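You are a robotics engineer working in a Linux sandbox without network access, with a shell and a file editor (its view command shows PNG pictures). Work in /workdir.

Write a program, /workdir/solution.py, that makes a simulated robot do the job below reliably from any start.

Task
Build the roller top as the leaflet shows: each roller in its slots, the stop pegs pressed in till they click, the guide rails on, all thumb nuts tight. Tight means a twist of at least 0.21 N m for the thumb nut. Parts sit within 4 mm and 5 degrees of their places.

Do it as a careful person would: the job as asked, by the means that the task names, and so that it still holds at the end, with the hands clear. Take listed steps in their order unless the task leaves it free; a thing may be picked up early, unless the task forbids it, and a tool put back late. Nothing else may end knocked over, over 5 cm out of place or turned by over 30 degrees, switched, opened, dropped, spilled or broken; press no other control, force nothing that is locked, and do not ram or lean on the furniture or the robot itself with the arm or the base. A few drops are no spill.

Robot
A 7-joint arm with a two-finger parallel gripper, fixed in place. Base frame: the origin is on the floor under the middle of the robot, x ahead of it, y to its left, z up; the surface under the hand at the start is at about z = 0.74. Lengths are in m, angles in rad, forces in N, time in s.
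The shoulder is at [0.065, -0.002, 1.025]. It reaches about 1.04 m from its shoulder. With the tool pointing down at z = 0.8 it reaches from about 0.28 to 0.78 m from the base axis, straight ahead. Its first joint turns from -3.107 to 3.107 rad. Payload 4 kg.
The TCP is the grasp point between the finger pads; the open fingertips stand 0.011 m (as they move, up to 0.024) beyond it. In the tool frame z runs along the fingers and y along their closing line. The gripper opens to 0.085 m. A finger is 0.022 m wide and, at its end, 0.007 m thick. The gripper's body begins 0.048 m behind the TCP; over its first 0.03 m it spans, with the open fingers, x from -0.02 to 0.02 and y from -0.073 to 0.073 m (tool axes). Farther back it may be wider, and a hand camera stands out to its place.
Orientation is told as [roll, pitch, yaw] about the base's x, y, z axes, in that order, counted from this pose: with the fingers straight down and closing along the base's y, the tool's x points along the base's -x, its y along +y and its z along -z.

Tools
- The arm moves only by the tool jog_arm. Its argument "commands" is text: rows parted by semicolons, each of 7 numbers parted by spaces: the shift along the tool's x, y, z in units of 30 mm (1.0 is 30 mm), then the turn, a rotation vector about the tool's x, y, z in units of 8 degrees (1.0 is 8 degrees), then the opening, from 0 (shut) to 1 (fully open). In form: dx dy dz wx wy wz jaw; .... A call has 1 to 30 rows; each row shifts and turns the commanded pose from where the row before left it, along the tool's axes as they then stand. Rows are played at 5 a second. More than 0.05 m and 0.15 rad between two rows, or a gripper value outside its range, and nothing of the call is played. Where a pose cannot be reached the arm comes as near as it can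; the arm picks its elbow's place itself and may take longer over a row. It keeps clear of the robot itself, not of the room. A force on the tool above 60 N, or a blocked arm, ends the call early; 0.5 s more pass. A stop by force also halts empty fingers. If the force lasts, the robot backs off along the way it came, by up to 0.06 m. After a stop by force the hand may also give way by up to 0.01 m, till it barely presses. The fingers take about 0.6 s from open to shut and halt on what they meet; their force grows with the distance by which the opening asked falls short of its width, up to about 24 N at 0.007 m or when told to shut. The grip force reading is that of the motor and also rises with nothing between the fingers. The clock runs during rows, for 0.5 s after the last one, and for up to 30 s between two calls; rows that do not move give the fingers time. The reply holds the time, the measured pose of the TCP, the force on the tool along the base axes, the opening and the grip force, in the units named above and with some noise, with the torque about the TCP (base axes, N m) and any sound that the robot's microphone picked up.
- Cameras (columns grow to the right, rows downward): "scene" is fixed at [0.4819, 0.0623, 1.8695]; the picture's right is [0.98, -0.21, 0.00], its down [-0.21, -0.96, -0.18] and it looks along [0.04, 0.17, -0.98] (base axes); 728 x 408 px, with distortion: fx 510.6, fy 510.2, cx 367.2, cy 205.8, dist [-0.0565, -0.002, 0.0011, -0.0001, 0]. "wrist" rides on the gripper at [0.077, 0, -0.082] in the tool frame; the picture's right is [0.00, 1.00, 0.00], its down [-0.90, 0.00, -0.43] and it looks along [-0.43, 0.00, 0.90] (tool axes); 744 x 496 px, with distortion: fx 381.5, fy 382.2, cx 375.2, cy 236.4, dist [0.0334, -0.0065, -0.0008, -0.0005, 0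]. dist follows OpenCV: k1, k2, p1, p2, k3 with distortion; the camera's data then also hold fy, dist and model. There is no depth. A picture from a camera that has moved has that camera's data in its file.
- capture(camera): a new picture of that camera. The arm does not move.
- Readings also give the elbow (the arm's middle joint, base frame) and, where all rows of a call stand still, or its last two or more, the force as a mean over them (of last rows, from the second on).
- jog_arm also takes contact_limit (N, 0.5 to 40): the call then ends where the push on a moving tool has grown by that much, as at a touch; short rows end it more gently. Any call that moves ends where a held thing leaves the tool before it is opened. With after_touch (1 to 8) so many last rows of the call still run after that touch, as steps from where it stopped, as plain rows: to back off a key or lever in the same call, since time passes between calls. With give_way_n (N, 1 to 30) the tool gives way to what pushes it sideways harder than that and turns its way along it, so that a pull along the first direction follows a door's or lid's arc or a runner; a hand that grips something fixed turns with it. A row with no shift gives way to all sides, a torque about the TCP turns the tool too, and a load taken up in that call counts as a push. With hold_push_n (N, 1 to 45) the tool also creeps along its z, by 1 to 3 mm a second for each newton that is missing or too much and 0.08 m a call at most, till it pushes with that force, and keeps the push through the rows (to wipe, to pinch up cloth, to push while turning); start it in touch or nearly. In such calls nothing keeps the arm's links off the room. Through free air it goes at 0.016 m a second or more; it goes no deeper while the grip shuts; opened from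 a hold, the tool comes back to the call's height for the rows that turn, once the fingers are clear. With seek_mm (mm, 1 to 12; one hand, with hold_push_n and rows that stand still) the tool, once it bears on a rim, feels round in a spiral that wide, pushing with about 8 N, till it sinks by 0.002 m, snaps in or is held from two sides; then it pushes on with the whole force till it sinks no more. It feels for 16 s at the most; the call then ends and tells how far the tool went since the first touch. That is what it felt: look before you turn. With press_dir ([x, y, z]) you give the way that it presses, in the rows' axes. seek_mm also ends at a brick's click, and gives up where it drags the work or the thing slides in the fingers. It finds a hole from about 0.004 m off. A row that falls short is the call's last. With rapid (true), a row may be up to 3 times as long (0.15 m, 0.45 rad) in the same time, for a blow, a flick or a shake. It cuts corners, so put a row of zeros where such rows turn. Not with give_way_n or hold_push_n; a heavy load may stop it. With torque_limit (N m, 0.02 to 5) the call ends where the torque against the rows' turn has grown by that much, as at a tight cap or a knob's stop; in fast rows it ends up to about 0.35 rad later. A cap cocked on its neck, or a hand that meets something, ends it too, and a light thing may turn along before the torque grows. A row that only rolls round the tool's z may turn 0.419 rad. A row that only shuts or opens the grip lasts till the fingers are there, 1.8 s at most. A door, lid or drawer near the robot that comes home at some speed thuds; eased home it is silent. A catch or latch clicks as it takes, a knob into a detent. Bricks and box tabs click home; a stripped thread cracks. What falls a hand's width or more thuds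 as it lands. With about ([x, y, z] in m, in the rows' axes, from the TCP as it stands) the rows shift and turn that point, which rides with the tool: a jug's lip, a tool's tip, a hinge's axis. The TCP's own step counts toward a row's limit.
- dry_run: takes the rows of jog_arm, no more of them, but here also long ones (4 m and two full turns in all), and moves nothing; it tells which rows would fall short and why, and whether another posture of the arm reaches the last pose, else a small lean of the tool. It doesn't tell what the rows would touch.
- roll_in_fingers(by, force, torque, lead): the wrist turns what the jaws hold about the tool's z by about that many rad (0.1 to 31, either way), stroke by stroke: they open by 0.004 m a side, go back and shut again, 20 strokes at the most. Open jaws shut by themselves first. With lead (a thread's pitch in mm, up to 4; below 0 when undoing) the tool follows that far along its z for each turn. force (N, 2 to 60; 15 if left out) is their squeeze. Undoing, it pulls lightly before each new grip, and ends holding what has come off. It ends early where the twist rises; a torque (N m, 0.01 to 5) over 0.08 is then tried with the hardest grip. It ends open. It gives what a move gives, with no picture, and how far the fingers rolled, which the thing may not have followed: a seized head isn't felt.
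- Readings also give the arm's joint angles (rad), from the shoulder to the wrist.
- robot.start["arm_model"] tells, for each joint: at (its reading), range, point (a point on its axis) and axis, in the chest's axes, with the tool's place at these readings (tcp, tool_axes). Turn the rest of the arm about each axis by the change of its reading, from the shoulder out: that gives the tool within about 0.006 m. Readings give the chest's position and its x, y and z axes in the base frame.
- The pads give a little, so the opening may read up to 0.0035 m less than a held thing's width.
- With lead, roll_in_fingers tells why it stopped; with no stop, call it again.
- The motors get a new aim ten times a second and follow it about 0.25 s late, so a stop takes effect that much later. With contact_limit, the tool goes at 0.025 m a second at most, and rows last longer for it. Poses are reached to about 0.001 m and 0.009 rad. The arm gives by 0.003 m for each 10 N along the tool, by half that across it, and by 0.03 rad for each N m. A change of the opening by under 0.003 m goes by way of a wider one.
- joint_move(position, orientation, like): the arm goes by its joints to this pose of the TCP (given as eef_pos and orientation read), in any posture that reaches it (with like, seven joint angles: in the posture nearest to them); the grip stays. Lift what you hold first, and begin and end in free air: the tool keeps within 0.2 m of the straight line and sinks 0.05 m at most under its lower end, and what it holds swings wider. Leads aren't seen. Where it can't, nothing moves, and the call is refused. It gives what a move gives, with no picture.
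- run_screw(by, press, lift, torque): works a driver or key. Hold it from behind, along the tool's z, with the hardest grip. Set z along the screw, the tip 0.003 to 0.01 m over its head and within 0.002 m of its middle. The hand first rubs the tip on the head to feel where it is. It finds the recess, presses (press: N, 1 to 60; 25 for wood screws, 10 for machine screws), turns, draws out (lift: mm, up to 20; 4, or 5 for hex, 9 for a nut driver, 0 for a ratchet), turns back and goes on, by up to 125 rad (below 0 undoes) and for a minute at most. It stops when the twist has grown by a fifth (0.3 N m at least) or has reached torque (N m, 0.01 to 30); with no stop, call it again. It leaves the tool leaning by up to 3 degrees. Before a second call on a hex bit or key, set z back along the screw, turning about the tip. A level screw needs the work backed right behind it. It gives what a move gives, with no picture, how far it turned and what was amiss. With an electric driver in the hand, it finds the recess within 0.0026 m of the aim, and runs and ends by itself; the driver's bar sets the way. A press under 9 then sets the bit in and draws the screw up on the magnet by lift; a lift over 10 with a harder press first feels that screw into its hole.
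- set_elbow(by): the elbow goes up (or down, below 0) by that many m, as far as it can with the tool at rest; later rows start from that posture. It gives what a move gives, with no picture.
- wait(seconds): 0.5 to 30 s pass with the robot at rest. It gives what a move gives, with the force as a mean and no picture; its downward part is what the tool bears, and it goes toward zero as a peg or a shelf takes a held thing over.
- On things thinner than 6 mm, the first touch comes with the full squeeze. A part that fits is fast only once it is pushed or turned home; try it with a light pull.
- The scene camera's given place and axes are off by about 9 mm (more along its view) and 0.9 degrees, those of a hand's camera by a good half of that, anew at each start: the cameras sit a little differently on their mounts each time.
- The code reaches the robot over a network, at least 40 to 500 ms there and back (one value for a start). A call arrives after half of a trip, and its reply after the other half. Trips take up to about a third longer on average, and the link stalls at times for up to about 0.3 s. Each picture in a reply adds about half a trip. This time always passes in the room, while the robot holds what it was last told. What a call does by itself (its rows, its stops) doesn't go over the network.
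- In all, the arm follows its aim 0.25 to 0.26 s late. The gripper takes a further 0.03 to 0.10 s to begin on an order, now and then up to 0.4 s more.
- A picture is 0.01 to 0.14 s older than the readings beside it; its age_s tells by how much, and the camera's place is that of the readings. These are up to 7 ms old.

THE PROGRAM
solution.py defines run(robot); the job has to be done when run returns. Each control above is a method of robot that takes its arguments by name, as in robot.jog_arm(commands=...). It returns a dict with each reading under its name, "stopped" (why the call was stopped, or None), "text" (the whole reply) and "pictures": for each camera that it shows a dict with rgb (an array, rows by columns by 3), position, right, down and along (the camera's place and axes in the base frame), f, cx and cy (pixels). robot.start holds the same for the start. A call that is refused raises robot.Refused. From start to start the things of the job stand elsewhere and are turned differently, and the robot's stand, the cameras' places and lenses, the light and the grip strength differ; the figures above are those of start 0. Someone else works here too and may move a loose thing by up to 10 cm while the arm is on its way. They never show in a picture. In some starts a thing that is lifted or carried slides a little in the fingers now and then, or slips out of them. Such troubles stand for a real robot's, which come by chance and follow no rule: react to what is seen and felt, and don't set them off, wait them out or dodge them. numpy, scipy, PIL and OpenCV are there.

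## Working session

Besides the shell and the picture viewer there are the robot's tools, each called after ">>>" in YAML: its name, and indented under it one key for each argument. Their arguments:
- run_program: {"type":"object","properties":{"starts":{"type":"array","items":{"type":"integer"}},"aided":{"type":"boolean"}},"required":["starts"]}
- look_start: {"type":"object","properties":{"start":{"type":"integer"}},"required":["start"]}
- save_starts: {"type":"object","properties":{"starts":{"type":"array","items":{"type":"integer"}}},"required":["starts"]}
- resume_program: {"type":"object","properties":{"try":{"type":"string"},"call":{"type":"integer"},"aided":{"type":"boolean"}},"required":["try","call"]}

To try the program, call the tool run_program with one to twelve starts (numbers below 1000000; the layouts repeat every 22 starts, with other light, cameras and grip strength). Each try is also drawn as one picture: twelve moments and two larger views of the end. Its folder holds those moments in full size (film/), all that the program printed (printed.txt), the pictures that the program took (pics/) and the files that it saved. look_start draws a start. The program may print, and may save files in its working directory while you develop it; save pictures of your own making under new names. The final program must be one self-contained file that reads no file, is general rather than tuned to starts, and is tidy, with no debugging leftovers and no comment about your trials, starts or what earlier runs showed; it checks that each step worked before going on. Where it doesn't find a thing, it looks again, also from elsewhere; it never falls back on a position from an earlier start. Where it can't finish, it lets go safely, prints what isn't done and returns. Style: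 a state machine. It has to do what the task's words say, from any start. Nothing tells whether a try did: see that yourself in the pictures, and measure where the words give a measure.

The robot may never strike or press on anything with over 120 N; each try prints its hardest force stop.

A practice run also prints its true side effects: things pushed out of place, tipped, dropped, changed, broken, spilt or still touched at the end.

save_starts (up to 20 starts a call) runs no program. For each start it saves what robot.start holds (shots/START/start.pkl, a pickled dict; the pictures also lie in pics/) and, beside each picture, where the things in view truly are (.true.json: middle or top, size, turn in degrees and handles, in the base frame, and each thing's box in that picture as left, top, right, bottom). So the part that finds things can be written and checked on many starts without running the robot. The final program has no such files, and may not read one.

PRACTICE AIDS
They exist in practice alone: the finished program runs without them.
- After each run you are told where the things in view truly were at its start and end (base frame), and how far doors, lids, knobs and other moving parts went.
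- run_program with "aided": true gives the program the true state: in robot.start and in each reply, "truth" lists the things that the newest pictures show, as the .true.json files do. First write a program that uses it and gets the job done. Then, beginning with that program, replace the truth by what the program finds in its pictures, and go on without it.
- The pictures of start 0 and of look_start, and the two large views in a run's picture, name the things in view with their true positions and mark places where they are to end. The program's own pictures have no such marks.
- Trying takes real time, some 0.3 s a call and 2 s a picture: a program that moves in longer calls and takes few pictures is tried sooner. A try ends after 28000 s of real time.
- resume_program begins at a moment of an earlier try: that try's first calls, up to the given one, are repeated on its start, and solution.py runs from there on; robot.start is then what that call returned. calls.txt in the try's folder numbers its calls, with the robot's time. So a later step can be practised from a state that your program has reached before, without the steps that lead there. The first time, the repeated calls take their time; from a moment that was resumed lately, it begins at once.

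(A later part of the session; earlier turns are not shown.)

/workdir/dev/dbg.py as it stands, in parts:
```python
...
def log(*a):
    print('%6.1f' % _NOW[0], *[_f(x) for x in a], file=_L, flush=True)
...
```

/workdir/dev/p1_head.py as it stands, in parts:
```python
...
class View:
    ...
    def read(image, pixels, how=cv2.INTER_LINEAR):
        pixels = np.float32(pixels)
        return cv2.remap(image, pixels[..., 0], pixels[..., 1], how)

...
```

>>> run_program:
  starts: [122,123,124,125,126,127,128,129,130,131,132,133]
  aided: true

```text
start 122: the program ran to its end; ended at 55 s after 41 calls; force stops 0; side effects: none; picture: runs/015_start122/film.png
truly, at the start (base frame, m): roller frame middle [0.503, 0.388, 0.77], turned -38.0 degrees; plain roller middle [0.213, 0.714, 0.76], turned -28.0 degrees; plain roller middle [0.318, 0.657, 0.76], turned -28.0 degrees; plain roller middle [0.668, 0.21, 0.76], turned -33.0 degrees; brake roller middle [0.371, 0.628, 0.76], turned -28.0 degrees; plain roller middle [0.768, 0.144, 0.76], turned -33.0 degrees; plain roller middle [0.266, 0.686, 0.76], turned -28.0 degrees; brake roller middle [0.718, 0.177, 0.76], turned -33.0 degrees; guide rail middle [0.331, 0.281, 0.748], turned 130.0 degrees; guide rail middle [0.365, 0.32, 0.748], turned -45.0 degrees; thumb nut middle [0.145, 0.572, 0.748], turned 61.0 degrees; thumb nut middle [0.238, 0.493, 0.748], turned 15.0 degrees; thumb nut middle [0.112, 0.531, 0.748], turned 5.0 degrees; thumb nut middle [0.156, 0.446, 0.748], turned 100.0 degrees; stop peg middle [0.527, 0.073, 0.765], turned 2.0 degrees; stop peg middle [0.493, 0.159, 0.765], turned -91.0 degrees
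truly, at the end (base frame, m): roller frame middle [0.503, 0.388, 0.77], turned -38.0 degrees; plain roller middle [0.213, 0.714, 0.76], turned -28.0 degrees; plain roller middle [0.318, 0.657, 0.76], turned -28.0 degrees; plain roller middle [0.668, 0.21, 0.76], turned -33.0 degrees; brake roller middle [0.371, 0.628, 0.76], turned -28.0 degrees; plain roller middle [0.768, 0.144, 0.76], turned -33.0 degrees; plain roller middle [0.266, 0.686, 0.76], turned -28.0 degrees; brake roller middle [0.718, 0.177, 0.76], turned -33.0 degrees; guide rail middle [0.331, 0.281, 0.748], turned 130.0 degrees; guide rail middle [0.365, 0.32, 0.748], turned -45.0 degrees; thumb nut middle [0.145, 0.572, 0.748], turned 61.0 degrees; thumb nut middle [0.238, 0.493, 0.748], turned 15.0 degrees; thumb nut middle [0.112, 0.531, 0.748], turned 5.0 degrees; thumb nut middle [0.156, 0.446, 0.748], turned 100.0 degrees; stop peg middle [0.527, 0.073, 0.765], turned 2.0 degrees; stop peg middle [0.493, 0.159, 0.765], turned -91.0 degrees
FIND_FRAME: the arm did not get there
FIND_FRAME: the arm did not get there
FIND_FRAME: the arm did not get there
FIND_FRAME: the arm did not get there
FIND_FRAME: the arm did not get there
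RECOVER: the arm did not get there
FIND_FRAME: the arm did not get there
RECOVER: the arm did not get there
RECOVER: the arm did not get there
RECOVER: the arm did not get there
RECOVER: the arm did not get there
RECOVER: the arm did not get there
RECOVER: the arm did not get there
RECOVER: the arm did not get there
RECOVER: the arm did not get there
RECOVER: the arm did not get there
RECOVER: the arm did not get there
RECOVER: the arm did not get there
RECOVER: the arm did not get there
RECOVER: the arm did not get there
RECOVER: the arm did not get there
RECOVER: the arm did not get there
RECOVER: the arm did not get there
RECOVER: the arm did not get there
RECOVER: the arm did not get there
RECOVER: the arm did not get there
RECOVER: the arm did not get there
RECOVER: the arm did not get there
Not done: the plain roller for slot 1, the plain roller for slot 2, the plain roller for slot 3, the brake roller for slot 4, the plain roller for slot 5, the plain roller for slot 6, the brake roller for slot 7, the stop peg for the left hole, the guide rail for the left wall, the thumb nut for the front left stud, the thumb nut for the rear left stud, the stop peg for the right hole, the guide rail for the right wall, the thumb nut for the front right stud, the thumb nut for the rear right stud

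start 123: the program ran to its end; ended at 506 s after 236 calls; force stops 0; side effects: none; picture: runs/015_start123/film.png
truly, at the start (base frame, m): roller frame middle [0.572, 0.401, 0.77], turned -43.0 degrees; plain roller middle [0.272, 0.673, 0.76], turned -47.0 degrees; plain roller middle [0.353, 0.584, 0.76], turned -47.0 degrees; plain roller middle [0.746, 0.226, 0.76], turned -54.0 degrees; brake roller middle [0.394, 0.54, 0.76], turned -47.0 degrees; plain roller middle [0.817, 0.13, 0.76], turned -54.0 degrees; plain roller middle [0.313, 0.629, 0.76], turned -47.0 degrees; brake roller middle [0.782, 0.178, 0.76], turned -54.0 degrees; guide rail middle [0.464, 0.261, 0.748], turned 135.0 degrees; guide rail middle [0.494, 0.312, 0.748], turned -43.0 degrees; thumb nut middle [0.319, 0.804, 0.748], turned -116.0 degrees; thumb nut middle [0.275, 0.756, 0.748], turned 69.0 degrees; thumb nut middle [0.124, 0.561, 0.748], turned -46.0 degrees; thumb nut middle [0.224, 0.449, 0.748], turned 151.0 degrees; stop peg middle [0.534, 0.123, 0.765], turned -21.0 degrees; stop peg middle [0.604, 0.055, 0.765], turned 136.0 degrees
truly, at the end (base frame, m): roller frame middle [0.572, 0.401, 0.77], turned -43.0 degrees; plain roller middle [0.463, 0.506, 0.764], turned -43.0 degrees; plain roller middle [0.591, 0.383, 0.764], turned -43.0 degrees; plain roller middle [0.623, 0.353, 0.764], turned -43.0 degrees; brake roller middle [0.655, 0.322, 0.764], turned -43.0 degrees; plain roller middle [0.495, 0.474, 0.764], turned -43.0 degrees; plain roller middle [0.528, 0.445, 0.764], turned -43.0 degrees; brake roller middle [0.559, 0.413, 0.764], turned -43.0 degrees; guide rail middle [0.523, 0.348, 0.782], turned 137.0 degrees;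 guide rail middle [0.494, 0.312, 0.748], turned -43.0 degrees; thumb nut middle [0.319, 0.804, 0.748], turned -116.0 degrees; thumb nut middle [0.275, 0.756, 0.748], turned 69.0 degrees; thumb nut middle [0.124, 0.561, 0.748], turned -46.0 degrees; thumb nut middle [0.224, 0.449, 0.748], turned 151.0 degrees; roller rest middle [0.333, 0.606, 0.745], turned -47.0 degrees
PICK: the fingers met something on their way to the guide rail
PICK: the fingers met something on their way to the guide rail
CHOOSE: no guide rail is found within reach
CHOOSE: no guide rail is found within reach
CHOOSE: no guide rail is found within reach
PICK: the fingers met something on their way to the guide rail
CHOOSE: no guide rail is found within reach
Not done: the guide rail for the left wall, the thumb nut for the front left stud, the thumb nut for the rear left stud, the thumb nut for the front right stud, the thumb nut for the rear right stud

start 124: the program ran to its end; ended at 491 s after 256 calls; force stops 0; side effects: none; picture: runs/015_start124/film.png
truly, at the start (base frame, m): roller frame middle [0.482, 0.302, 0.77], turned -42.0 degrees; plain roller middle [0.216, 0.617, 0.76], turned -56.0 degrees; plain roller middle [0.283, 0.518, 0.76], turned -56.0 degrees; plain roller middle [0.626, 0.069, 0.76], turned -39.0 degrees; brake roller middle [0.316, 0.468, 0.76], turned -56.0 degrees; plain roller middle [0.72, -0.006, 0.76], turned -39.0 degrees; plain roller middle [0.249, 0.567, 0.76], turned -56.0 degrees; brake roller middle [0.673, 0.031, 0.76], turned -39.0 degrees; guide rail middle [0.355, 0.085, 0.748], turned -52.0 degrees; guide rail middle [0.323, 0.271, 0.748], turned -43.0 degrees; thumb nut middle [0.052, 0.461, 0.748], turned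 -119.0 degrees; thumb nut middle [0.199, 0.724, 0.748], turned 68.0 degrees; thumb nut middle [0.19, 0.319, 0.748], turned -10.0 degrees; thumb nut middle [0.062, 0.548, 0.748], turned 115.0 degrees; stop peg middle [0.843, 0.117, 0.765], turned -16.0 degrees; stop peg middle [0.625, -0.101, 0.765], turned -155.0 degrees
truly, at the end (base frame, m): roller frame middle [0.482, 0.302, 0.77], turned -42.0 degrees; plain roller middle [0.371, 0.403, 0.764], turned -42.0 degrees; plain roller middle [0.436, 0.344, 0.764], turned -42.0 degrees; plain roller middle [0.502, 0.285, 0.764], turned -42.0 degrees; brake roller middle [0.567, 0.225, 0.764], turned -42.0 degrees; plain roller middle [0.403, 0.372, 0.764], turned -42.0 degrees; plain roller middle [0.535, 0.255, 0.764], turned -42.0 degrees; brake roller middle [0.469, 0.315, 0.764], turned -42.0 degrees; guide rail middle [0.378, 0.113, 0.748], turned -50.0 degrees; guide rail middle [0.531, 0.356, 0.782], turned -42.0 degrees; thumb nut middle [0.052, 0.461, 0.748], turned -119.0 degrees; thumb nut middle [0.199, 0.724, 0.748], turned 68.0 degrees; thumb nut middle [0.19, 0.319, 0.748], turned -10.0 degrees; thumb nut middle [0.062, 0.548, 0.748], turned 115.0 degrees; stop peg middle [0.618, 0.217, 0.777], turned 5.0 degrees; stop peg middle [0.581, 0.175, 0.777], turned -122.0 degrees
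The roller frame is not where it was.
PLACE: the plain roller did not go into slot 3
The roller frame is not where it was.
PLACE: the hand has met something
The roller frame is not where it was.
PLACE: the plain roller did not go into slot 3
The roller frame is not where it was.
PLACE: the plain roller did not go into slot 3
The roller frame is not where it was.
PLACE: the plain roller did not go into slot 3
The roller frame is not where it was.
ALIGN: the arm was stopped: stopped in row 11: the held thing left the tool; the commanded pose is now the measured one
Not done: the thumb nut for the front left stud, the thumb nut for the rear left stud, the guide rail for the right wall, the thumb nut for the front right stud, the thumb nut for the rear right stud

start 125: the program ran to its end; ended at 1168 s after 388 calls; force stops 0; side effects: none; picture: runs/015_start125/film.png
truly, at the start (base frame, m): roller frame middle [0.562, 0.385, 0.77], turned -34.0 degrees; plain roller middle [0.285, 0.687, 0.76], turned -45.0 degrees; plain roller middle [0.37, 0.603, 0.76], turned -45.0 degrees; plain roller middle [0.773, 0.2, 0.76], turned -61.0 degrees; brake roller middle [0.413, 0.561, 0.76], turned -45.0 degrees; plain roller middle [0.832, 0.095, 0.76], turned -61.0 degrees; plain roller middle [0.327, 0.645, 0.76], turned -45.0 degrees; brake roller middle [0.802, 0.147, 0.76], turned -61.0 degrees; guide rail middle [0.413, 0.227, 0.748], turned -42.0 degrees; guide rail middle [0.485, 0.248, 0.748], turned -42.0 degrees; thumb nut middle [0.27, 0.517, 0.748], turned 168.0 degrees; thumb nut middle [0.121, 0.643, 0.748], turned -25.0 degrees; thumb nut middle [0.332, 0.396, 0.748], turned 120.0 degrees; thumb nut middle [0.339, 0.221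, 0.748], turned -121.0 degrees; stop peg middle [0.543, 0.074, 0.765], turned -15.0 degrees; stop peg middle [0.419, 0.157, 0.765], turned -136.0 degrees
truly, at the end (base frame, m): roller frame middle [0.562, 0.385, 0.77], turned -34.0 degrees; plain roller middle [0.437, 0.469, 0.764], turned -34.0 degrees; plain roller middle [0.511, 0.42, 0.764], turned -34.0 degrees; plain roller middle [0.62, 0.345, 0.764], turned -34.0 degrees; brake roller middle [0.656, 0.32, 0.764], turned -34.0 degrees; plain roller middle [0.474, 0.446, 0.764], turned -34.0 degrees; plain roller middle [0.582, 0.369, 0.764], turned -34.0 degrees; brake roller middle [0.547, 0.394, 0.764], turned -34.0 degrees; guide rail middle [0.52, 0.325, 0.782], turned -34.0 degrees; guide rail middle [0.603, 0.444, 0.782], turned -34.0 degrees; thumb nut middle [0.627, 0.253, 0.798], turned 96.0 degrees; thumb nut middle [0.497, 0.517, 0.798], turned -82.0 degrees; thumb nut middle [0.415, 0.397, 0.798], turned 78.0 degrees; thumb nut middle [0.708, 0.373, 0.798], turned -102.0 degrees; stop peg middle [0.677, 0.273, 0.777], turned -4.0 degrees; stop peg middle [0.708, 0.319, 0.777], turned -155.0 degrees
The roller frame is not where it was.
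PLACE: the thumb nut did not go into the rear right stud
The roller top is built.

start 126: the program ran to its end; ended at 1174 s after 422 calls; force stops 0; side effects: none; picture: runs/015_start126/film.png
truly, at the start (base frame, m): roller frame middle [0.611, 0.272, 0.77], turned -52.0 degrees; plain roller middle [0.306, 0.584, 0.76], turned -60.0 degrees; plain roller middle [0.366, 0.481, 0.76], turned -60.0 degrees; plain roller middle [0.754, 0.084, 0.76], turned -49.0 degrees; brake roller middle [0.396, 0.429, 0.76], turned -60.0 degrees; plain roller middle [0.832, -0.007, 0.76], turned -49.0 degrees; plain roller middle [0.336, 0.532, 0.76], turned -60.0 degrees; brake roller middle [0.793, 0.039, 0.76], turned -49.0 degrees; guide rail middle [0.437, 0.102, 0.748], turned -48.0 degrees; guide rail middle [0.51, 0.172, 0.748], turned -41.0 degrees; thumb nut middle [0.146, 0.452, 0.748], turned 146.0 degrees; thumb nut middle [0.218, 0.461, 0.748], turned -91.0 degrees; thumb nut middle [0.358, 0.31, 0.748], turned 41.0 degrees; thumb nut middle [0.255, 0.4, 0.748], turned 19.0 degrees; stop peg middle [0.936, -0.024, 0.765], turned 131.0 degrees; stop peg middle [0.784, -0.117, 0.765], turned 168.0 degrees
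truly, at the end (base frame, m): roller frame middle [0.609, 0.272, 0.77], turned -51.0 degrees; plain roller middle [0.516, 0.39, 0.764], turned -51.0 degrees; plain roller middle [0.626, 0.253, 0.764], turned -52.0 degrees; plain roller middle [0.653, 0.218, 0.764], turned -51.0 degrees; brake roller middle [0.68, 0.182, 0.764], turned -51.0 degrees; plain roller middle [0.544, 0.356, 0.764], turned -51.0 degrees; plain roller middle [0.571, 0.321, 0.764], turned -51.0 degrees; brake roller middle [0.598, 0.287, 0.764], turned -51.0 degrees; guide rail middle [0.605, 0.276, 0.786], turned -72.0 degrees; guide rail middle [0.666, 0.318, 0.782], turned -51.0 degrees; thumb nut middle [0.632, 0.127, 0.798], turned 72.0 degrees; thumb nut middle [0.586, 0.417, 0.798], turned -169.0 degrees; thumb nut middle [0.745, 0.217, 0.798], turned -6.0 degrees; thumb nut middle [0.473, 0.327, 0.798], turned -12.0 degrees; stop peg middle [0.729, 0.166, 0.777], turned 109.0 degrees; stop peg middle [0.686, 0.131, 0.777], turned -168.0 degrees
The roller frame is not where it was.
The roller frame is not where it was.
The roller frame is not where it was.
PLACE: the guide rail did not go into the right wall
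The roller frame is not where it was.
The roller frame is not where it was.
The roller top is built.

start 127: the program ran to its end; ended at 969 s after 375 calls; force stops 0; side effects: none; picture: runs/015_start127/film.png
truly, at the start (base frame, m): roller frame middle [0.584, 0.302, 0.77], turned -43.0 degrees; plain roller middle [0.358, 0.653, 0.76], turned -71.0 degrees; plain roller middle [0.397, 0.54, 0.76], turned -71.0 degrees; plain roller middle [0.766, 0.152, 0.76], turned -26.0 degrees; brake roller middle [0.416, 0.483, 0.76], turned -71.0 degrees; plain roller middle [0.874, 0.099, 0.76], turned -26.0 degrees; plain roller middle [0.377, 0.597, 0.76], turned -71.0 degrees; brake roller middle [0.82, 0.125, 0.76], turned -26.0 degrees; guide rail middle [0.491, 0.071, 0.748], turned 133.0 degrees; guide rail middle [0.524, 0.193, 0.748], turned -48.0 degrees; thumb nut middle [0.227, 0.384, 0.748], turned 80.0 degrees; thumb nut middle [0.273, 0.352, 0.748], turned -117.0 degrees; thumb nut middle [0.167, 0.622, 0.748], turned 53.0 degrees; thumb nut middle [0.3, 0.427, 0.748], turned 141.0 degrees; stop peg middle [0.379, 0.237, 0.765], turned 37.0 degrees; stop peg middle [0.741, -0.052, 0.765], turned -175.0 degrees
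truly, at the end (base frame, m): roller frame middle [0.584, 0.303, 0.77], turned -43.0 degrees; plain roller middle [0.474, 0.406, 0.764], turned -43.0 degrees; plain roller middle [0.538, 0.344, 0.764], turned -43.0 degrees; plain roller middle [0.635, 0.255, 0.764], turned -43.0 degrees; brake roller middle [0.667, 0.225, 0.764], turned -43.0 degrees; plain roller middle [0.507, 0.376, 0.764], turned -43.0 degrees; plain roller middle [0.603, 0.285, 0.764], turned -43.0 degrees; brake roller middle [0.571, 0.315, 0.764], turned -43.0 degrees; guide rail middle [0.535, 0.25, 0.782], turned 137.0 degrees; guide rail middle [0.634, 0.355, 0.782], turned -43.0 degrees; thumb nut middle [0.44, 0.337, 0.798], turned 3.0 degrees; thumb nut middle [0.727, 0.268, 0.798], turned -174.0 degrees; thumb nut middle [0.539, 0.443, 0.798], turned -29.0 degrees; thumb nut middle [0.628, 0.162, 0.798], turned 56.0 degrees; stop peg middle [0.68, 0.174, 0.777], turned 25.0 degrees; stop peg middle [0.718, 0.215, 0.777], turned -158.0 degrees
The roller frame is not where it was.
The roller top is built.

start 128: the program ran to its end; ended at 1041 s after 364 calls; force stops 0; side effects: none; picture: runs/015_start128/film.png
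truly, at the start (base frame, m): roller frame middle [0.591, 0.268, 0.77], turned -45.0 degrees; plain roller middle [0.349, 0.6, 0.76], turned -56.0 degrees; plain roller middle [0.417, 0.5, 0.76], turned -56.0 degrees; plain roller middle [0.764, 0.118, 0.76], turned -49.0 degrees; brake roller middle [0.451, 0.451, 0.76], turned -56.0 degrees; plain roller middle [0.842, 0.027, 0.76], turned -49.0 degrees; plain roller middle [0.383, 0.55, 0.76], turned -56.0 degrees; brake roller middle [0.803, 0.073, 0.76], turned -49.0 degrees; guide rail middle [0.39, 0.165, 0.748], turned 131.0 degrees; guide rail middle [0.445, 0.244, 0.748], turned -45.0 degrees; thumb nut middle [0.244, 0.382, 0.748], turned 49.0 degrees; thumb nut middle [0.231, 0.466, 0.748], turned -178.0 degrees; thumb nut middle [0.2, 0.35, 0.748], turned 120.0 degrees; thumb nut middle [0.181, 0.424, 0.748], turned 1.0 degrees; stop peg middle [0.736, -0.023, 0.765], turned -21.0 degrees; stop peg middle [0.684, -0.161, 0.765], turned -123.0 degrees
truly, at the end (base frame, m): roller frame middle [0.592, 0.268, 0.77], turned -45.0 degrees; plain roller middle [0.485, 0.374, 0.764], turned -45.0 degrees; plain roller middle [0.547, 0.312, 0.764], turned -45.0 degrees; plain roller middle [0.641, 0.219, 0.764], turned -45.0 degrees; brake roller middle [0.673, 0.187, 0.764], turned -45.0 degrees; plain roller middle [0.517, 0.344, 0.764], turned -45.0 degrees; plain roller middle [0.61, 0.25, 0.764], turned -45.0 degrees; brake roller middle [0.579, 0.281, 0.764], turned -45.0 degrees; guide rail middle [0.541, 0.217, 0.782], turned 135.0 degrees; guide rail middle [0.643, 0.32, 0.782], turned -45.0 degrees; thumb nut middle [0.733, 0.229, 0.798], turned -19.0 degrees; thumb nut middle [0.552, 0.41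, 0.798], turned 112.0 degrees; thumb nut middle [0.45, 0.307, 0.798], turned 47.0 degrees; thumb nut middle [0.631, 0.127, 0.798], turned -97.0 degrees; stop peg middle [0.723, 0.177, 0.777], turned -6.0 degrees; stop peg middle [0.684, 0.137, 0.777], turned -93.0 degrees
The roller frame is not where it was.
The roller top is built.

start 129: the program ran to its end; ended at 1174 s after 399 calls; force stops 0; side effects: none; picture: runs/015_start129/film.png
truly, at the start (base frame, m): roller frame middle [0.502, 0.4, 0.77], turned 132.0 degrees; plain roller middle [0.176, 0.644, 0.76], turned -45.0 degrees; plain roller middle [0.261, 0.56, 0.76], turned -45.0 degrees; plain roller middle [0.684, 0.206, 0.76], turned -69.0 degrees; brake roller middle [0.303, 0.517, 0.76], turned -45.0 degrees; plain roller middle [0.727, 0.094, 0.76], turned -69.0 degrees; plain roller middle [0.218, 0.602, 0.76], turned -45.0 degrees; brake roller middle [0.705, 0.15, 0.76], turned -69.0 degrees; guide rail middle [0.331, 0.331, 0.748], turned -47.0 degrees; guide rail middle [0.252, 0.235, 0.748], turned 134.0 degrees; thumb nut middle [0.094, 0.564, 0.748], turned -4.0 degrees; thumb nut middle [0.101, 0.467, 0.748], turned 57.0 degrees; thumb nut middle [0.279, 0.304, 0.748], turned -150.0 degrees; thumb nut middle [0.424, 0.154, 0.748], turned 6.0 degrees; stop peg middle [0.496, 0.115, 0.765], turned 123.0 degrees; stop peg middle [0.46, 0.094, 0.765], turned 38.0 degrees
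truly, at the end (base frame, m): roller frame middle [0.502, 0.399, 0.77], turned 132.0 degrees; plain roller middle [0.454, 0.452, 0.764], turned -48.0 degrees; plain roller middle [0.573, 0.322, 0.764], turned -48.0 degrees; plain roller middle [0.544, 0.354, 0.764], turned -48.0 degrees; brake roller middle [0.425, 0.484, 0.764], turned -48.0 degrees; plain roller middle [0.602, 0.288, 0.764], turned -48.0 degrees; plain roller middle [0.484, 0.42, 0.764], turned -48.0 degrees; brake roller middle [0.513, 0.386, 0.764], turned -48.0 degrees; guide rail middle [0.556, 0.448, 0.782], turned -48.0 degrees; guide rail middle [0.447, 0.352, 0.782], turned 131.0 degrees; thumb nut middle [0.47, 0.543, 0.798], turned -74.0 degrees; thumb nut middle [0.641, 0.352, 0.798], turned -48.0 degrees; thumb nut middle [0.533, 0.256, 0.798], turned 136.0 degrees; thumb nut middle [0.362, 0.447, 0.798], turned 27.0 degrees; stop peg middle [0.417, 0.536, 0.777], turned 165.0 degrees; stop peg middle [0.375, 0.499, 0.777], turned 80.0 degrees
The roller frame is not where it was.
The roller frame is not where it was.
The roller top is built.

start 130: the program ran to its end; ended at 960 s after 385 calls; force stops 0; side effects: none; picture: runs/015_start130/film.png
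truly, at the start (base frame, m): roller frame middle [0.548, 0.352, 0.77], turned -50.0 degrees; plain roller middle [0.272, 0.679, 0.76], turned -44.0 degrees; plain roller middle [0.359, 0.595, 0.76], turned -44.0 degrees; plain roller middle [0.701, 0.185, 0.76], turned -52.0 degrees; brake roller middle [0.402, 0.554, 0.76], turned -44.0 degrees; plain roller middle [0.775, 0.09, 0.76], turned -52.0 degrees; plain roller middle [0.315, 0.637, 0.76], turned -44.0 degrees; brake roller middle [0.738, 0.138, 0.76], turned -52.0 degrees; guide rail middle [0.436, 0.185, 0.748], turned -39.0 degrees; guide rail middle [0.458, 0.256, 0.748], turned -47.0 degrees; thumb nut middle [0.168, 0.383, 0.748], turned -66.0 degrees; thumb nut middle [0.291, 0.399, 0.748], turned -12.0 degrees; thumb nut middle [0.123, 0.49, 0.748], turned 53.0 degrees; thumb nut middle [0.303, 0.492, 0.748], turned 163.0 degrees; stop peg middle [0.867, 0.21, 0.765], turned -87.0 degrees; roller rest middle [0.338, 0.615, 0.745], turned -44.0 degrees
truly, at the end (base frame, m): roller frame middle [0.548, 0.352, 0.77], turned -50.0 degrees; plain roller middle [0.451, 0.467, 0.764], turned -50.0 degrees; plain roller middle [0.507, 0.399, 0.764], turned -50.0 degrees; plain roller middle [0.592, 0.297, 0.764], turned -50.0 degrees; brake roller middle [0.62, 0.264, 0.764], turned -50.0 degrees; plain roller middle [0.48, 0.434, 0.764], turned -50.0 degrees; plain roller middle [0.563, 0.332, 0.764], turned -50.0 degrees; brake roller middle [0.536, 0.365, 0.764], turned -50.0 degrees; guide rail middle [0.491, 0.306, 0.782], turned -50.0 degrees; guide rail middle [0.604, 0.398, 0.782], turned -50.0 degrees; thumb nut middle [0.41, 0.404, 0.798], turned -114.0 degrees; thumb nut middle [0.574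, 0.207, 0.798], turned -88.0 degrees; thumb nut middle [0.522, 0.497, 0.798], turned -7.0 degrees; thumb nut middle [0.685, 0.3, 0.798], turned 99.0 degrees; stop peg middle [0.67, 0.248, 0.777], turned -108.0 degrees; stop peg middle [0.627, 0.212, 0.777], turned 83.0 degrees
The roller top is built.

start 131: the program ran to its end; ended at 1118 s after 442 calls; force stops 0; side effects: none; picture: runs/015_start131/film.png
truly, at the start (base frame, m): roller frame middle [0.585, 0.336, 0.77], turned -43.0 degrees; plain roller middle [0.299, 0.636, 0.76], turned -38.0 degrees; plain roller middle [0.393, 0.562, 0.76], turned -38.0 degrees; plain roller middle [0.782, 0.159, 0.76], turned -43.0 degrees; brake roller middle [0.441, 0.526, 0.76], turned -38.0 degrees; plain roller middle [0.87, 0.078, 0.76], turned -43.0 degrees; plain roller middle [0.346, 0.599, 0.76], turned -38.0 degrees; brake roller middle [0.826, 0.119, 0.76], turned -43.0 degrees; guide rail middle [0.411, 0.224, 0.748], turned -45.0 degrees; guide rail middle [0.494, 0.263, 0.748], turned -46.0 degrees; thumb nut middle [0.322, 0.411, 0.748], turned 63.0 degrees; thumb nut middle [0.244, 0.358, 0.748], turned -107.0 degrees; thumb nut middle [0.12, 0.495, 0.748], turned 40.0 degrees; thumb nut middle [0.249, 0.479, 0.748], turned 128.0 degrees; stop peg middle [0.462, 0.226, 0.765], turned -60.0 degrees; stop peg middle [0.693, 0.06, 0.765], turned -145.0 degrees
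truly, at the end (base frame, m): roller frame middle [0.584, 0.336, 0.77], turned -43.0 degrees; plain roller middle [0.475, 0.439, 0.764], turned -43.0 degrees; plain roller middle [0.603, 0.319, 0.764], turned -43.0 degrees; plain roller middle [0.507, 0.409, 0.764], turned -43.0 degrees; brake roller middle [0.668, 0.257, 0.764], turned -43.0 degrees; plain roller middle [0.636, 0.287, 0.764], turned -43.0 degrees; plain roller middle [0.538, 0.378, 0.764], turned -43.0 degrees; brake roller middle [0.57, 0.348, 0.764], turned -43.0 degrees; guide rail middle [0.634, 0.388, 0.782], turned -43.0 degrees; guide rail middle [0.535, 0.284, 0.782], turned -43.0 degrees; thumb nut middle [0.441, 0.371, 0.798], turned 9.0 degrees; thumb nut middle [0.727, 0.301, 0.798], turned 129.0 degrees; thumb nut middle [0.628, 0.195, 0.798], turned -55.0 degrees; thumb nut middle [0.541, 0.476, 0.798], turned 78.0 degrees; stop peg middle [0.68, 0.207, 0.777], turned -74.0 degrees; stop peg middle [0.719, 0.248, 0.777], turned -137.0 degrees
PLACE: the brake roller did not go into slot 4
The roller frame is not where it was.
The roller frame is not where it was.
PLACE: the plain roller did not go into slot 5
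The roller frame is not where it was.
The roller frame is not where it was.
PLACE: the thumb nut did not go into the rear right stud
PLACE: the thumb nut did not go into the rear right stud
PLACE: the thumb nut did not go into the front left stud
The roller top is built.

start 132: the program ran to its end; ended at 981 s after 387 calls; force stops 0; side effects: none; picture: runs/015_start132/film.png
truly, at the start (base frame, m): roller frame middle [0.637, 0.32, 0.77], turned -38.0 degrees; plain roller middle [0.317, 0.574, 0.76], turned -45.0 degrees; plain roller middle [0.402, 0.489, 0.76], turned -45.0 degrees; plain roller middle [0.814, 0.149, 0.76], turned -29.0 degrees; brake roller middle [0.444, 0.446, 0.76], turned -45.0 degrees; plain roller middle [0.919, 0.091, 0.76], turned -29.0 degrees; plain roller middle [0.36, 0.531, 0.76], turned -45.0 degrees; brake roller middle [0.867, 0.12, 0.76], turned -29.0 degrees; guide rail middle [0.506, 0.128, 0.748], turned -43.0 degrees; guide rail middle [0.549, 0.169, 0.748], turned -44.0 degrees; thumb nut middle [0.234, 0.454, 0.748], turned 50.0 degrees; thumb nut middle [0.266, 0.598, 0.748], turned 110.0 degrees; thumb nut middle [0.274, 0.401, 0.748], turned 167.0 degrees; thumb nut middle [0.172, 0.414, 0.748], turned 137.0 degrees; stop peg middle [0.452, 0.107, 0.765], turned 168.0 degrees; stop peg middle [0.78, -0.03, 0.765], turned 2.0 degrees
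truly, at the end (base frame, m): roller frame middle [0.592, 0.279, 0.77], turned -55.0 degrees; plain roller middle [0.508, 0.403, 0.764], turned -55.0 degrees; plain roller middle [0.557, 0.329, 0.764], turned -55.0 degrees; plain roller middle [0.633, 0.221, 0.764], turned -55.0 degrees; brake roller middle [0.657, 0.184, 0.764], turned -55.0 degrees; plain roller middle [0.533, 0.366, 0.764], turned -55.0 degrees; plain roller middle [0.607, 0.257, 0.764], turned -55.0 degrees; brake roller middle [0.583, 0.294, 0.764], turned -55.0 degrees; guide rail middle [0.652, 0.321, 0.782], turned -55.0 degrees; guide rail middle [0.533, 0.238, 0.782], turned -55.0 degrees; thumb nut middle [0.579, 0.425, 0.798], turned -40.0 degrees; thumb nut middle [0.605, 0.132, 0.798], turned 21.0 degrees; thumb nut middle [0.46, 0.343, 0.798], turned 91.0 degrees; thumb nut middle [0.802, 0.354, 0.748], turned -26.0 degrees; stop peg middle [0.705, 0.165, 0.777], turned 98.0 degrees; stop peg middle [0.659, 0.133, 0.777], turned 6.0 degrees
The roller frame is not where it was.
The roller frame is not where it was.
The roller frame is not where it was.
The roller frame is not where it was.
PLACE: the thumb nut did not go into the front left stud
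RECOVER: the arm did not get there
RECOVER: the arm was stopped: stopped in row 3: the arm was blocked; the commanded pose is now the measured one
RECOVER: the arm did not get there
RECOVER: the arm was stopped: stopped in row 3: the arm was blocked; the commanded pose is now the measured one
RECOVER: the arm did not get there
RECOVER: the arm was stopped: stopped in row 3: the arm was blocked; the commanded pose is now the measured one
RECOVER: the arm did not get there
RECOVER: the arm was stopped: stopped in row 3: the arm was blocked; the commanded pose is now the measured one
RECOVER: the arm did not get there
RECOVER: the arm was stopped: stopped in row 3: the arm was blocked; the commanded pose is now the measured one
RECOVER: the arm did not get there
RECOVER: the arm was stopped: stopped in row 3: the arm was blocked; the commanded pose is now the measured one
RECOVER: the arm did not get there
RECOVER: the arm was stopped: stopped in row 3: the arm was blocked; the commanded pose is now the measured one
RECOVER: the arm did not get there
RECOVER: the arm did not get there
RECOVER: the arm was stopped: stopped in row 3: the arm was blocked; the commanded pose is now the measured one
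RECOVER: the arm did not get there
RECOVER: the arm did not get there
RECOVER: the arm was stopped: stopped in row 3: the arm was blocked; the commanded pose is now the measured one
RECOVER: the arm did not get there
RECOVER: the arm did not get there
RECOVER: the arm did not get there
Not done: the thumb nut for the front left stud

start 133: the program ran to its end; ended at 772 s after 197 calls; force stops 0; side effects: none; picture: runs/015_start133/film.png
truly, at the start (base frame, m): roller frame middle [0.461, -0.448, 0.77], turned -132.0 degrees; plain roller middle [0.77, -0.147, 0.76], turned -133.0 degrees; plain roller middle [0.688, -0.234, 0.76], turned -133.0 degrees; plain roller middle [0.244, -0.595, 0.76], turned -124.0 degrees; brake roller middle [0.647, -0.278, 0.76], turned -133.0 degrees; plain roller middle [0.177, -0.694, 0.76], turned -124.0 degrees; plain roller middle [0.729, -0.191, 0.76], turned -133.0 degrees; brake roller middle [0.21, -0.645, 0.76], turned -124.0 degrees; guide rail middle [0.324, -0.296, 0.748], turned -135.0 degrees; guide rail middle [0.356, -0.345, 0.748], turned -134.0 degrees; thumb nut middle [0.499, -0.176, 0.748], turned 100.0 degrees; thumb nut middle [0.626, -0.07, 0.748], turned -105.0 degrees; thumb nut middle [0.504, -0.053, 0.748], turned -28.0 degrees; thumb nut middle [0.583, -0.17, 0.748], turned 73.0 degrees; stop peg middle [0.147, -0.434, 0.765], turned 43.0 degrees; stop peg middle [0.307, -0.748, 0.765], turned -31.0 degrees
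truly, at the end (base frame, m): roller frame middle [0.461, -0.448, 0.77], turned -132.0 degrees; plain roller middle [0.771, -0.146, 0.76], turned -133.0 degrees; plain roller middle [0.563, -0.337, 0.764], turned -132.0 degrees; plain roller middle [0.244, -0.595, 0.76], turned -124.0 degrees; brake roller middle [0.384, -0.531, 0.764], turned -132.0 degrees; plain roller middle [0.177, -0.694, 0.76], turned -124.0 degrees; plain roller middle [0.73, -0.19, 0.76], turned -133.0 degrees; brake roller middle [0.472, -0.433, 0.764], turned -132.0 degrees; guide rail middle [0.324, -0.296, 0.748], turned -135.0 degrees; guide rail middle [0.356, -0.345, 0.748], turned -134.0 degrees; thumb nut middle [0.499, -0.176, 0.748], turned 100.0 degrees; thumb nut middle [0.626, -0.07, 0.748], turned -105.0 degrees; thumb nut middle [0.504, -0.053, 0.748], turned -28.0 degrees; thumb nut middle [0.583, -0.17, 0.748], turned 73.0 degrees; stop peg middle [0.147, -0.434, 0.765], turned 43.0 degrees; stop peg middle [0.307, -0.748, 0.765], turned -31.0 degrees
FIND_FRAME: the roller frame is not to be seen
FIND_FRAME: the roller frame is not to be seen
FIND_FRAME: the roller frame is not to be seen
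FIND_FRAME: the roller frame is not to be seen
CHOOSE: no plain roller is found within reach
CHOOSE: no plain roller is found within reach
CHOOSE: no plain roller is found within reach
Not done: the plain roller for slot 2, the plain roller for slot 3, the plain roller for slot 5, the plain roller for slot 6, the stop peg for the left hole, the guide rail for the left wall, the thumb nut for the front left stud, the thumb nut for the rear left stud, the stop peg for the right hole, the guide rail for the right wall, the thumb nut for the front right stud, the thumb nut for the rear right stud
```

```bash
cd /workdir; head -14 runs/015_start122/log.txt | cut -c1-700; python3 - <<'E'
import re
print(open('/workdir/runs/015_start122/calls.txt').read()[:1500])
E
cat > dev/lg.sh <<'E'
#!/bin/bash
# lg.sh run t0 t1 [all]
awk -v a=$2 -v b=$3 -v all=$4 '$1>=a && $1<=b && (all!="" || $2!=".")' /workdir/runs/$1/log.txt | sed 's/; the commanded pose is now the measured one//; s/  */ /g' | cut -c1-190
E
chmod +x dev/lg.sh
```

```text
   0.0 == FIND_FRAME None
   0.0 elbow (0.243 -0.2087 1.34) (2.26 -0.73 1.52 1.69 0.731 1.51 2.34)
   0.0    -> (0.1708 -0.0558 1.43) (2.56 -0.305 2.36 1.68 0.225 1.25 2.90)
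   9.7       .  [0.4453 0.3866 1.11] e [8.00 -13.30 -2.30 -6.30 5.80 69.80] F [0 -0.3 0.7] T [-0.02 0.01 0.02] o 0.085 0  
  10.7       .  [0.4454 0.3873 1.11] e [22.80 -39.60 -7.30 -18.00 18.00 206.70] F [0 -0.1 0.1] T [0.02 0 0.02] o 0.085 0  
  10.7 time_s: 10.7
eef_pos: [0.4454, 0.3873, 1.107]
orientation: [-0.005, 0.355, -2.07]
ft_force: [0.0, -0.1, 0.1]
wrist_torque: [0.02, 0.0, 0.02]
opening: 0.085
grasp_force: 0.0
joint angles: [3.056, -0.668, 1.649, 1.368, 0.747, 1.335, -0.229]
elbow: [0.3175, -0.009, 1.3594]
1 2.7 s set_elbow
2 9.7 s jog_arm
3 10.7 s jog_arm
4 12.2 s jog_arm
5 13.8 s set_elbow
6 15.2 s jog_arm
7 16.7 s jog_arm
8 18.3 s set_elbow
9 19.3 s jog_arm
10 20.8 s jog_arm
11 22.2 s set_elbow
12 23.2 s jog_arm
13 24.7 s jog_arm
14 26.0 s set_elbow
15 27.0 s jog_arm
16 28.2 s jog_arm
17 29.7 s jog_arm
18 31.0 s set_elbow
19 32.0 s jog_arm
20 33.0 s jog_arm
21 34.0 s jog_arm
22 35.2 s jog_arm
23 36.3 s jog_arm
24 37.3 s jog_arm
25 38.3 s jog_arm
26 39.3 s jog_arm
27 40.3 s jog_arm
28 41.4 s jog_arm
29 42.3 s jog_arm
30 43.4 s jog_arm
31 44.3 s jog_arm
32 45.4 s jog_arm
33 46.3 s jog_arm
34 47.4 s jog_arm
35 48.3 s jog_arm
36 49.5 s jog_arm
37 50.6 s jog_arm
38 51.7 s jog_arm
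39 52.7 s jog_arm
40 53.7 s jog_arm
41 54.7 s jog_arm
```

```bash
cd /workdir && dev/lg.sh 015_start133 0 330 | grep -vE "picture|cand (stop|guide|thumb)" | head -120
```

```text
 0.0 == FIND_FRAME None
 5.6 frame? ((0.1534 48) (0.257 64))
 5.6 frame? ((0.3693 161) (0.4101 178))
 5.6 frame? ((0.1574 62) (0.1358 52))
 5.6 frame? ((0.1441 49) (0.08182 27))
 12.5 frame? ((0.3708 142) (0.3561 141))
 12.5 frame? ((0.1641 43) (0.131 38))
 12.5 frame? ((0.2431 106) (0.1551 67))
 12.5 frame? ((0.05455 21) (0.0565 20))
 20.5 frame? ((0.1422 63) (0.1354 60))
 20.5 frame? ((0.07824 32) (0.07576 30))
 20.5 frame? ((0.2366 44) (0.1899 34))
 20.5 frame? ((0.09132 40) (0.09281 40))
 27.4 frame? ((0.1279 56) (0.1143 48))
 27.4 frame? ((0.1016 37) (0.158 58))
 27.4 frame? ((0.2312 43) (0.2344 45))
 27.4 frame? ((0.06863 21) (0.05788 18))
 39.5 frame? ((0.07449 33) (0.07432 33))
 39.5 frame? ((0.1662 55) (0.1514 53))
 39.5 frame? ((0.1351 50) (0.1231 48))
 39.5 frame? ((0.02985 8) (0.04889 11))
 46.8 frame? ((0.1135 47) (0.08663 35))
 46.8 frame? ((0.06395 22) (0.07267 25))
 46.8 frame? ((0.02857 12) (0.03807 15))
 46.8 frame? ((0.08052 31) (0.07792 30))
 62.0 frame? ((0.245 86) (0.2041 70))
 62.0 frame? ((0.06076 24) (0.06068 25))
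 62.0 frame? ((0.2541 47) (0.2487 49))
 62.0 TROUBLE the roller frame is not to be seen
 62.0 == RECOVER None
 66.5 == FIND_FRAME None
 73.2 frame? ((0.165 51) (0.18 54))
 73.2 frame? ((0.1353 59) (0.1261 55))
 73.2 frame? ((0.235 55) (0.1967 47))
 79.5 frame? ((0.3333 126) (0.3632 142))
 79.5 frame? ((0.1971 67) (0.2035 69))
 79.5 frame? ((0.1525 45) (0.169 49))
 79.5 frame? ((0.1379 32) (0.1098 28))
 87.2 frame? ((0.07635 31) (0.07305 29))
 87.2 frame? ((0.1538 66) (0.1627 68))
 87.2 frame? ((0.1106 48) (0.1014 44))
 87.2 frame? ((0.1247 48) (0.1114 39))
 94.3 frame? ((0.1344 59) (0.122 50))
 94.3 frame? ((0.1253 45) (0.1267 46))
 94.3 frame? ((0.2 39) (0.2292 44))
 94.3 frame? ((0.1264 35) (0.1148 35))
 105.8 frame? ((0.07675 34) (0.08108 36))
 105.8 frame? ((0.1721 58) (0.1356 48))
 105.8 frame? ((0.1015 40) (0.1527 60))
 105.8 frame? ((0.1634 67) (0.1419 61))
 112.9 frame? ((0.1247 52) (0.1218 48))
 112.9 frame? ((0.07895 24) (0.07385 24))
 112.9 frame? ((0.1558 48) (0.1447 44))
 112.9 frame? ((0.1105 41) (0.1073 41))
 127.9 frame? ((0.3086 83) (0.3125 80))
 127.9 frame? ((0.2408 46) (0.2284 45))
 127.9 frame? ((0.1412 37) (0.1487 40))
 127.9 TROUBLE the roller frame is not to be seen
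 127.9 == RECOVER None
 132.2 == FIND_FRAME None
 138.8 frame? ((0.165 50) (0.244 61))
 138.8 frame? ((0.3555 155) (0.3479 151))
 138.8 frame? ((0.1467 54) (0.1342 51))
 138.8 frame? ((0.1333 46) (0.122 40))
 145.4 frame? ((0.3627 140) (0.4041 158))
 145.4 frame? ((0.2222 76) (0.1765 60))
 145.4 frame? ((0.1609 42) (0.1703 47))
 145.4 frame? ((0.1263 36) (0.1031 33))
 152.8 frame? ((0.07843 32) (0.08205 32))
 152.8 frame? ((0.1309 58) (0.1742 77))
 152.8 frame? ((0.1192 51) (0.1085 47))
 152.8 frame? ((0.2116 40) (0.2034 36))
 159.7 frame? ((0.1344 59) (0.1002 42))
 159.7 frame? ((0.1562 55) (0.1639 60))
 159.7 frame? ((0.2031 39) (0.2604 50))
 159.7 frame? ((0.1402 38) (0.1271 38))
 171.6 frame? ((0.09029 40) (0.08559 38))
 171.6 frame? ((0.1795 63) (0.1304 48))
 171.6 frame? ((0.1257 46) (0.1406 54))
 171.6 frame? ((0.1642 66) (0.1365 58))
 178.8 frame? ((0.1217 46) (0.1266 51))
 178.8 frame? ((0.1511 47) (0.1531 47))
 178.8 frame? ((0.08503 25) (0.08788 29))
 178.8 frame? ((0.3631 65) (0.3724 54))
 194.0 frame? ((0.2546 83) (0.2396 75))
 194.0 frame? ((0.0617 24) (0.05581 24))
 194.0 frame? ((0.2253 41) (0.2513 50))
 194.0 TROUBLE the roller frame is not to be seen
 194.0 == RECOVER None
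 198.3 == FIND_FRAME None
 205.0 frame? ((0.1661 48) (0.1949 54))
 205.0 frame? ((0.159 69) (0.1078 47))
 205.0 frame? ((0.1977 70) (0.172 59))
 205.0 frame? ((0.2143 45) (0.2107 51))
 211.0 frame? ((0.352 132) (0.3728 145))
 211.0 frame? ((0.1484 50) (0.193 66))
 211.0 frame? ((0.1741 51) (0.191 55))
 211.0 frame? ((0.1379 32) (0.1294 33))
 218.5 frame? ((0.09158 37) (0.07053 28))
 218.5 frame? ((0.1406 61) (0.1583 66))
 218.5 frame? ((0.1152 50) (0.1037 45))
 218.5 frame? ((0.1247 49) (0.09903 41))
 225.7 frame? ((0.1144 50) (0.1515 60))
 225.7 frame? ((0.1047 38) (0.1712 63))
 225.7 frame? ((0.2011 38) (0.2316 44))
 225.7 frame? ((0.08669 28) (0.05474 15))
 237.2 frame? ((0.1038 46) (0.08333 37))
 237.2 frame? ((0.1691 57) (0.1433 50))
 237.2 frame? ((0.08726 37) (0.1259 51))
 237.2 frame? ((0.1646 68) (0.1578 68))
 244.4 frame? ((0.1551 65) (0.112 44))
 244.4 frame? ((0.09006 29) (0.08555 29))
 244.4 frame? ((0.16 52) (0.1361 43))
 244.4 frame? ((0.0113 2) (0.0201 4))
 259.6 frame? ((0.2327 84) (0.1931 73))
 259.6 frame? ((0.2565 49) (0.25 49))
 259.6 frame? ((0.1339 34) (0.1741 47))
 259.6 TROUBLE the roller frame is not to be seen
 259.6 == RECOVER None
 264.0 == FIND_FRAME None
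```

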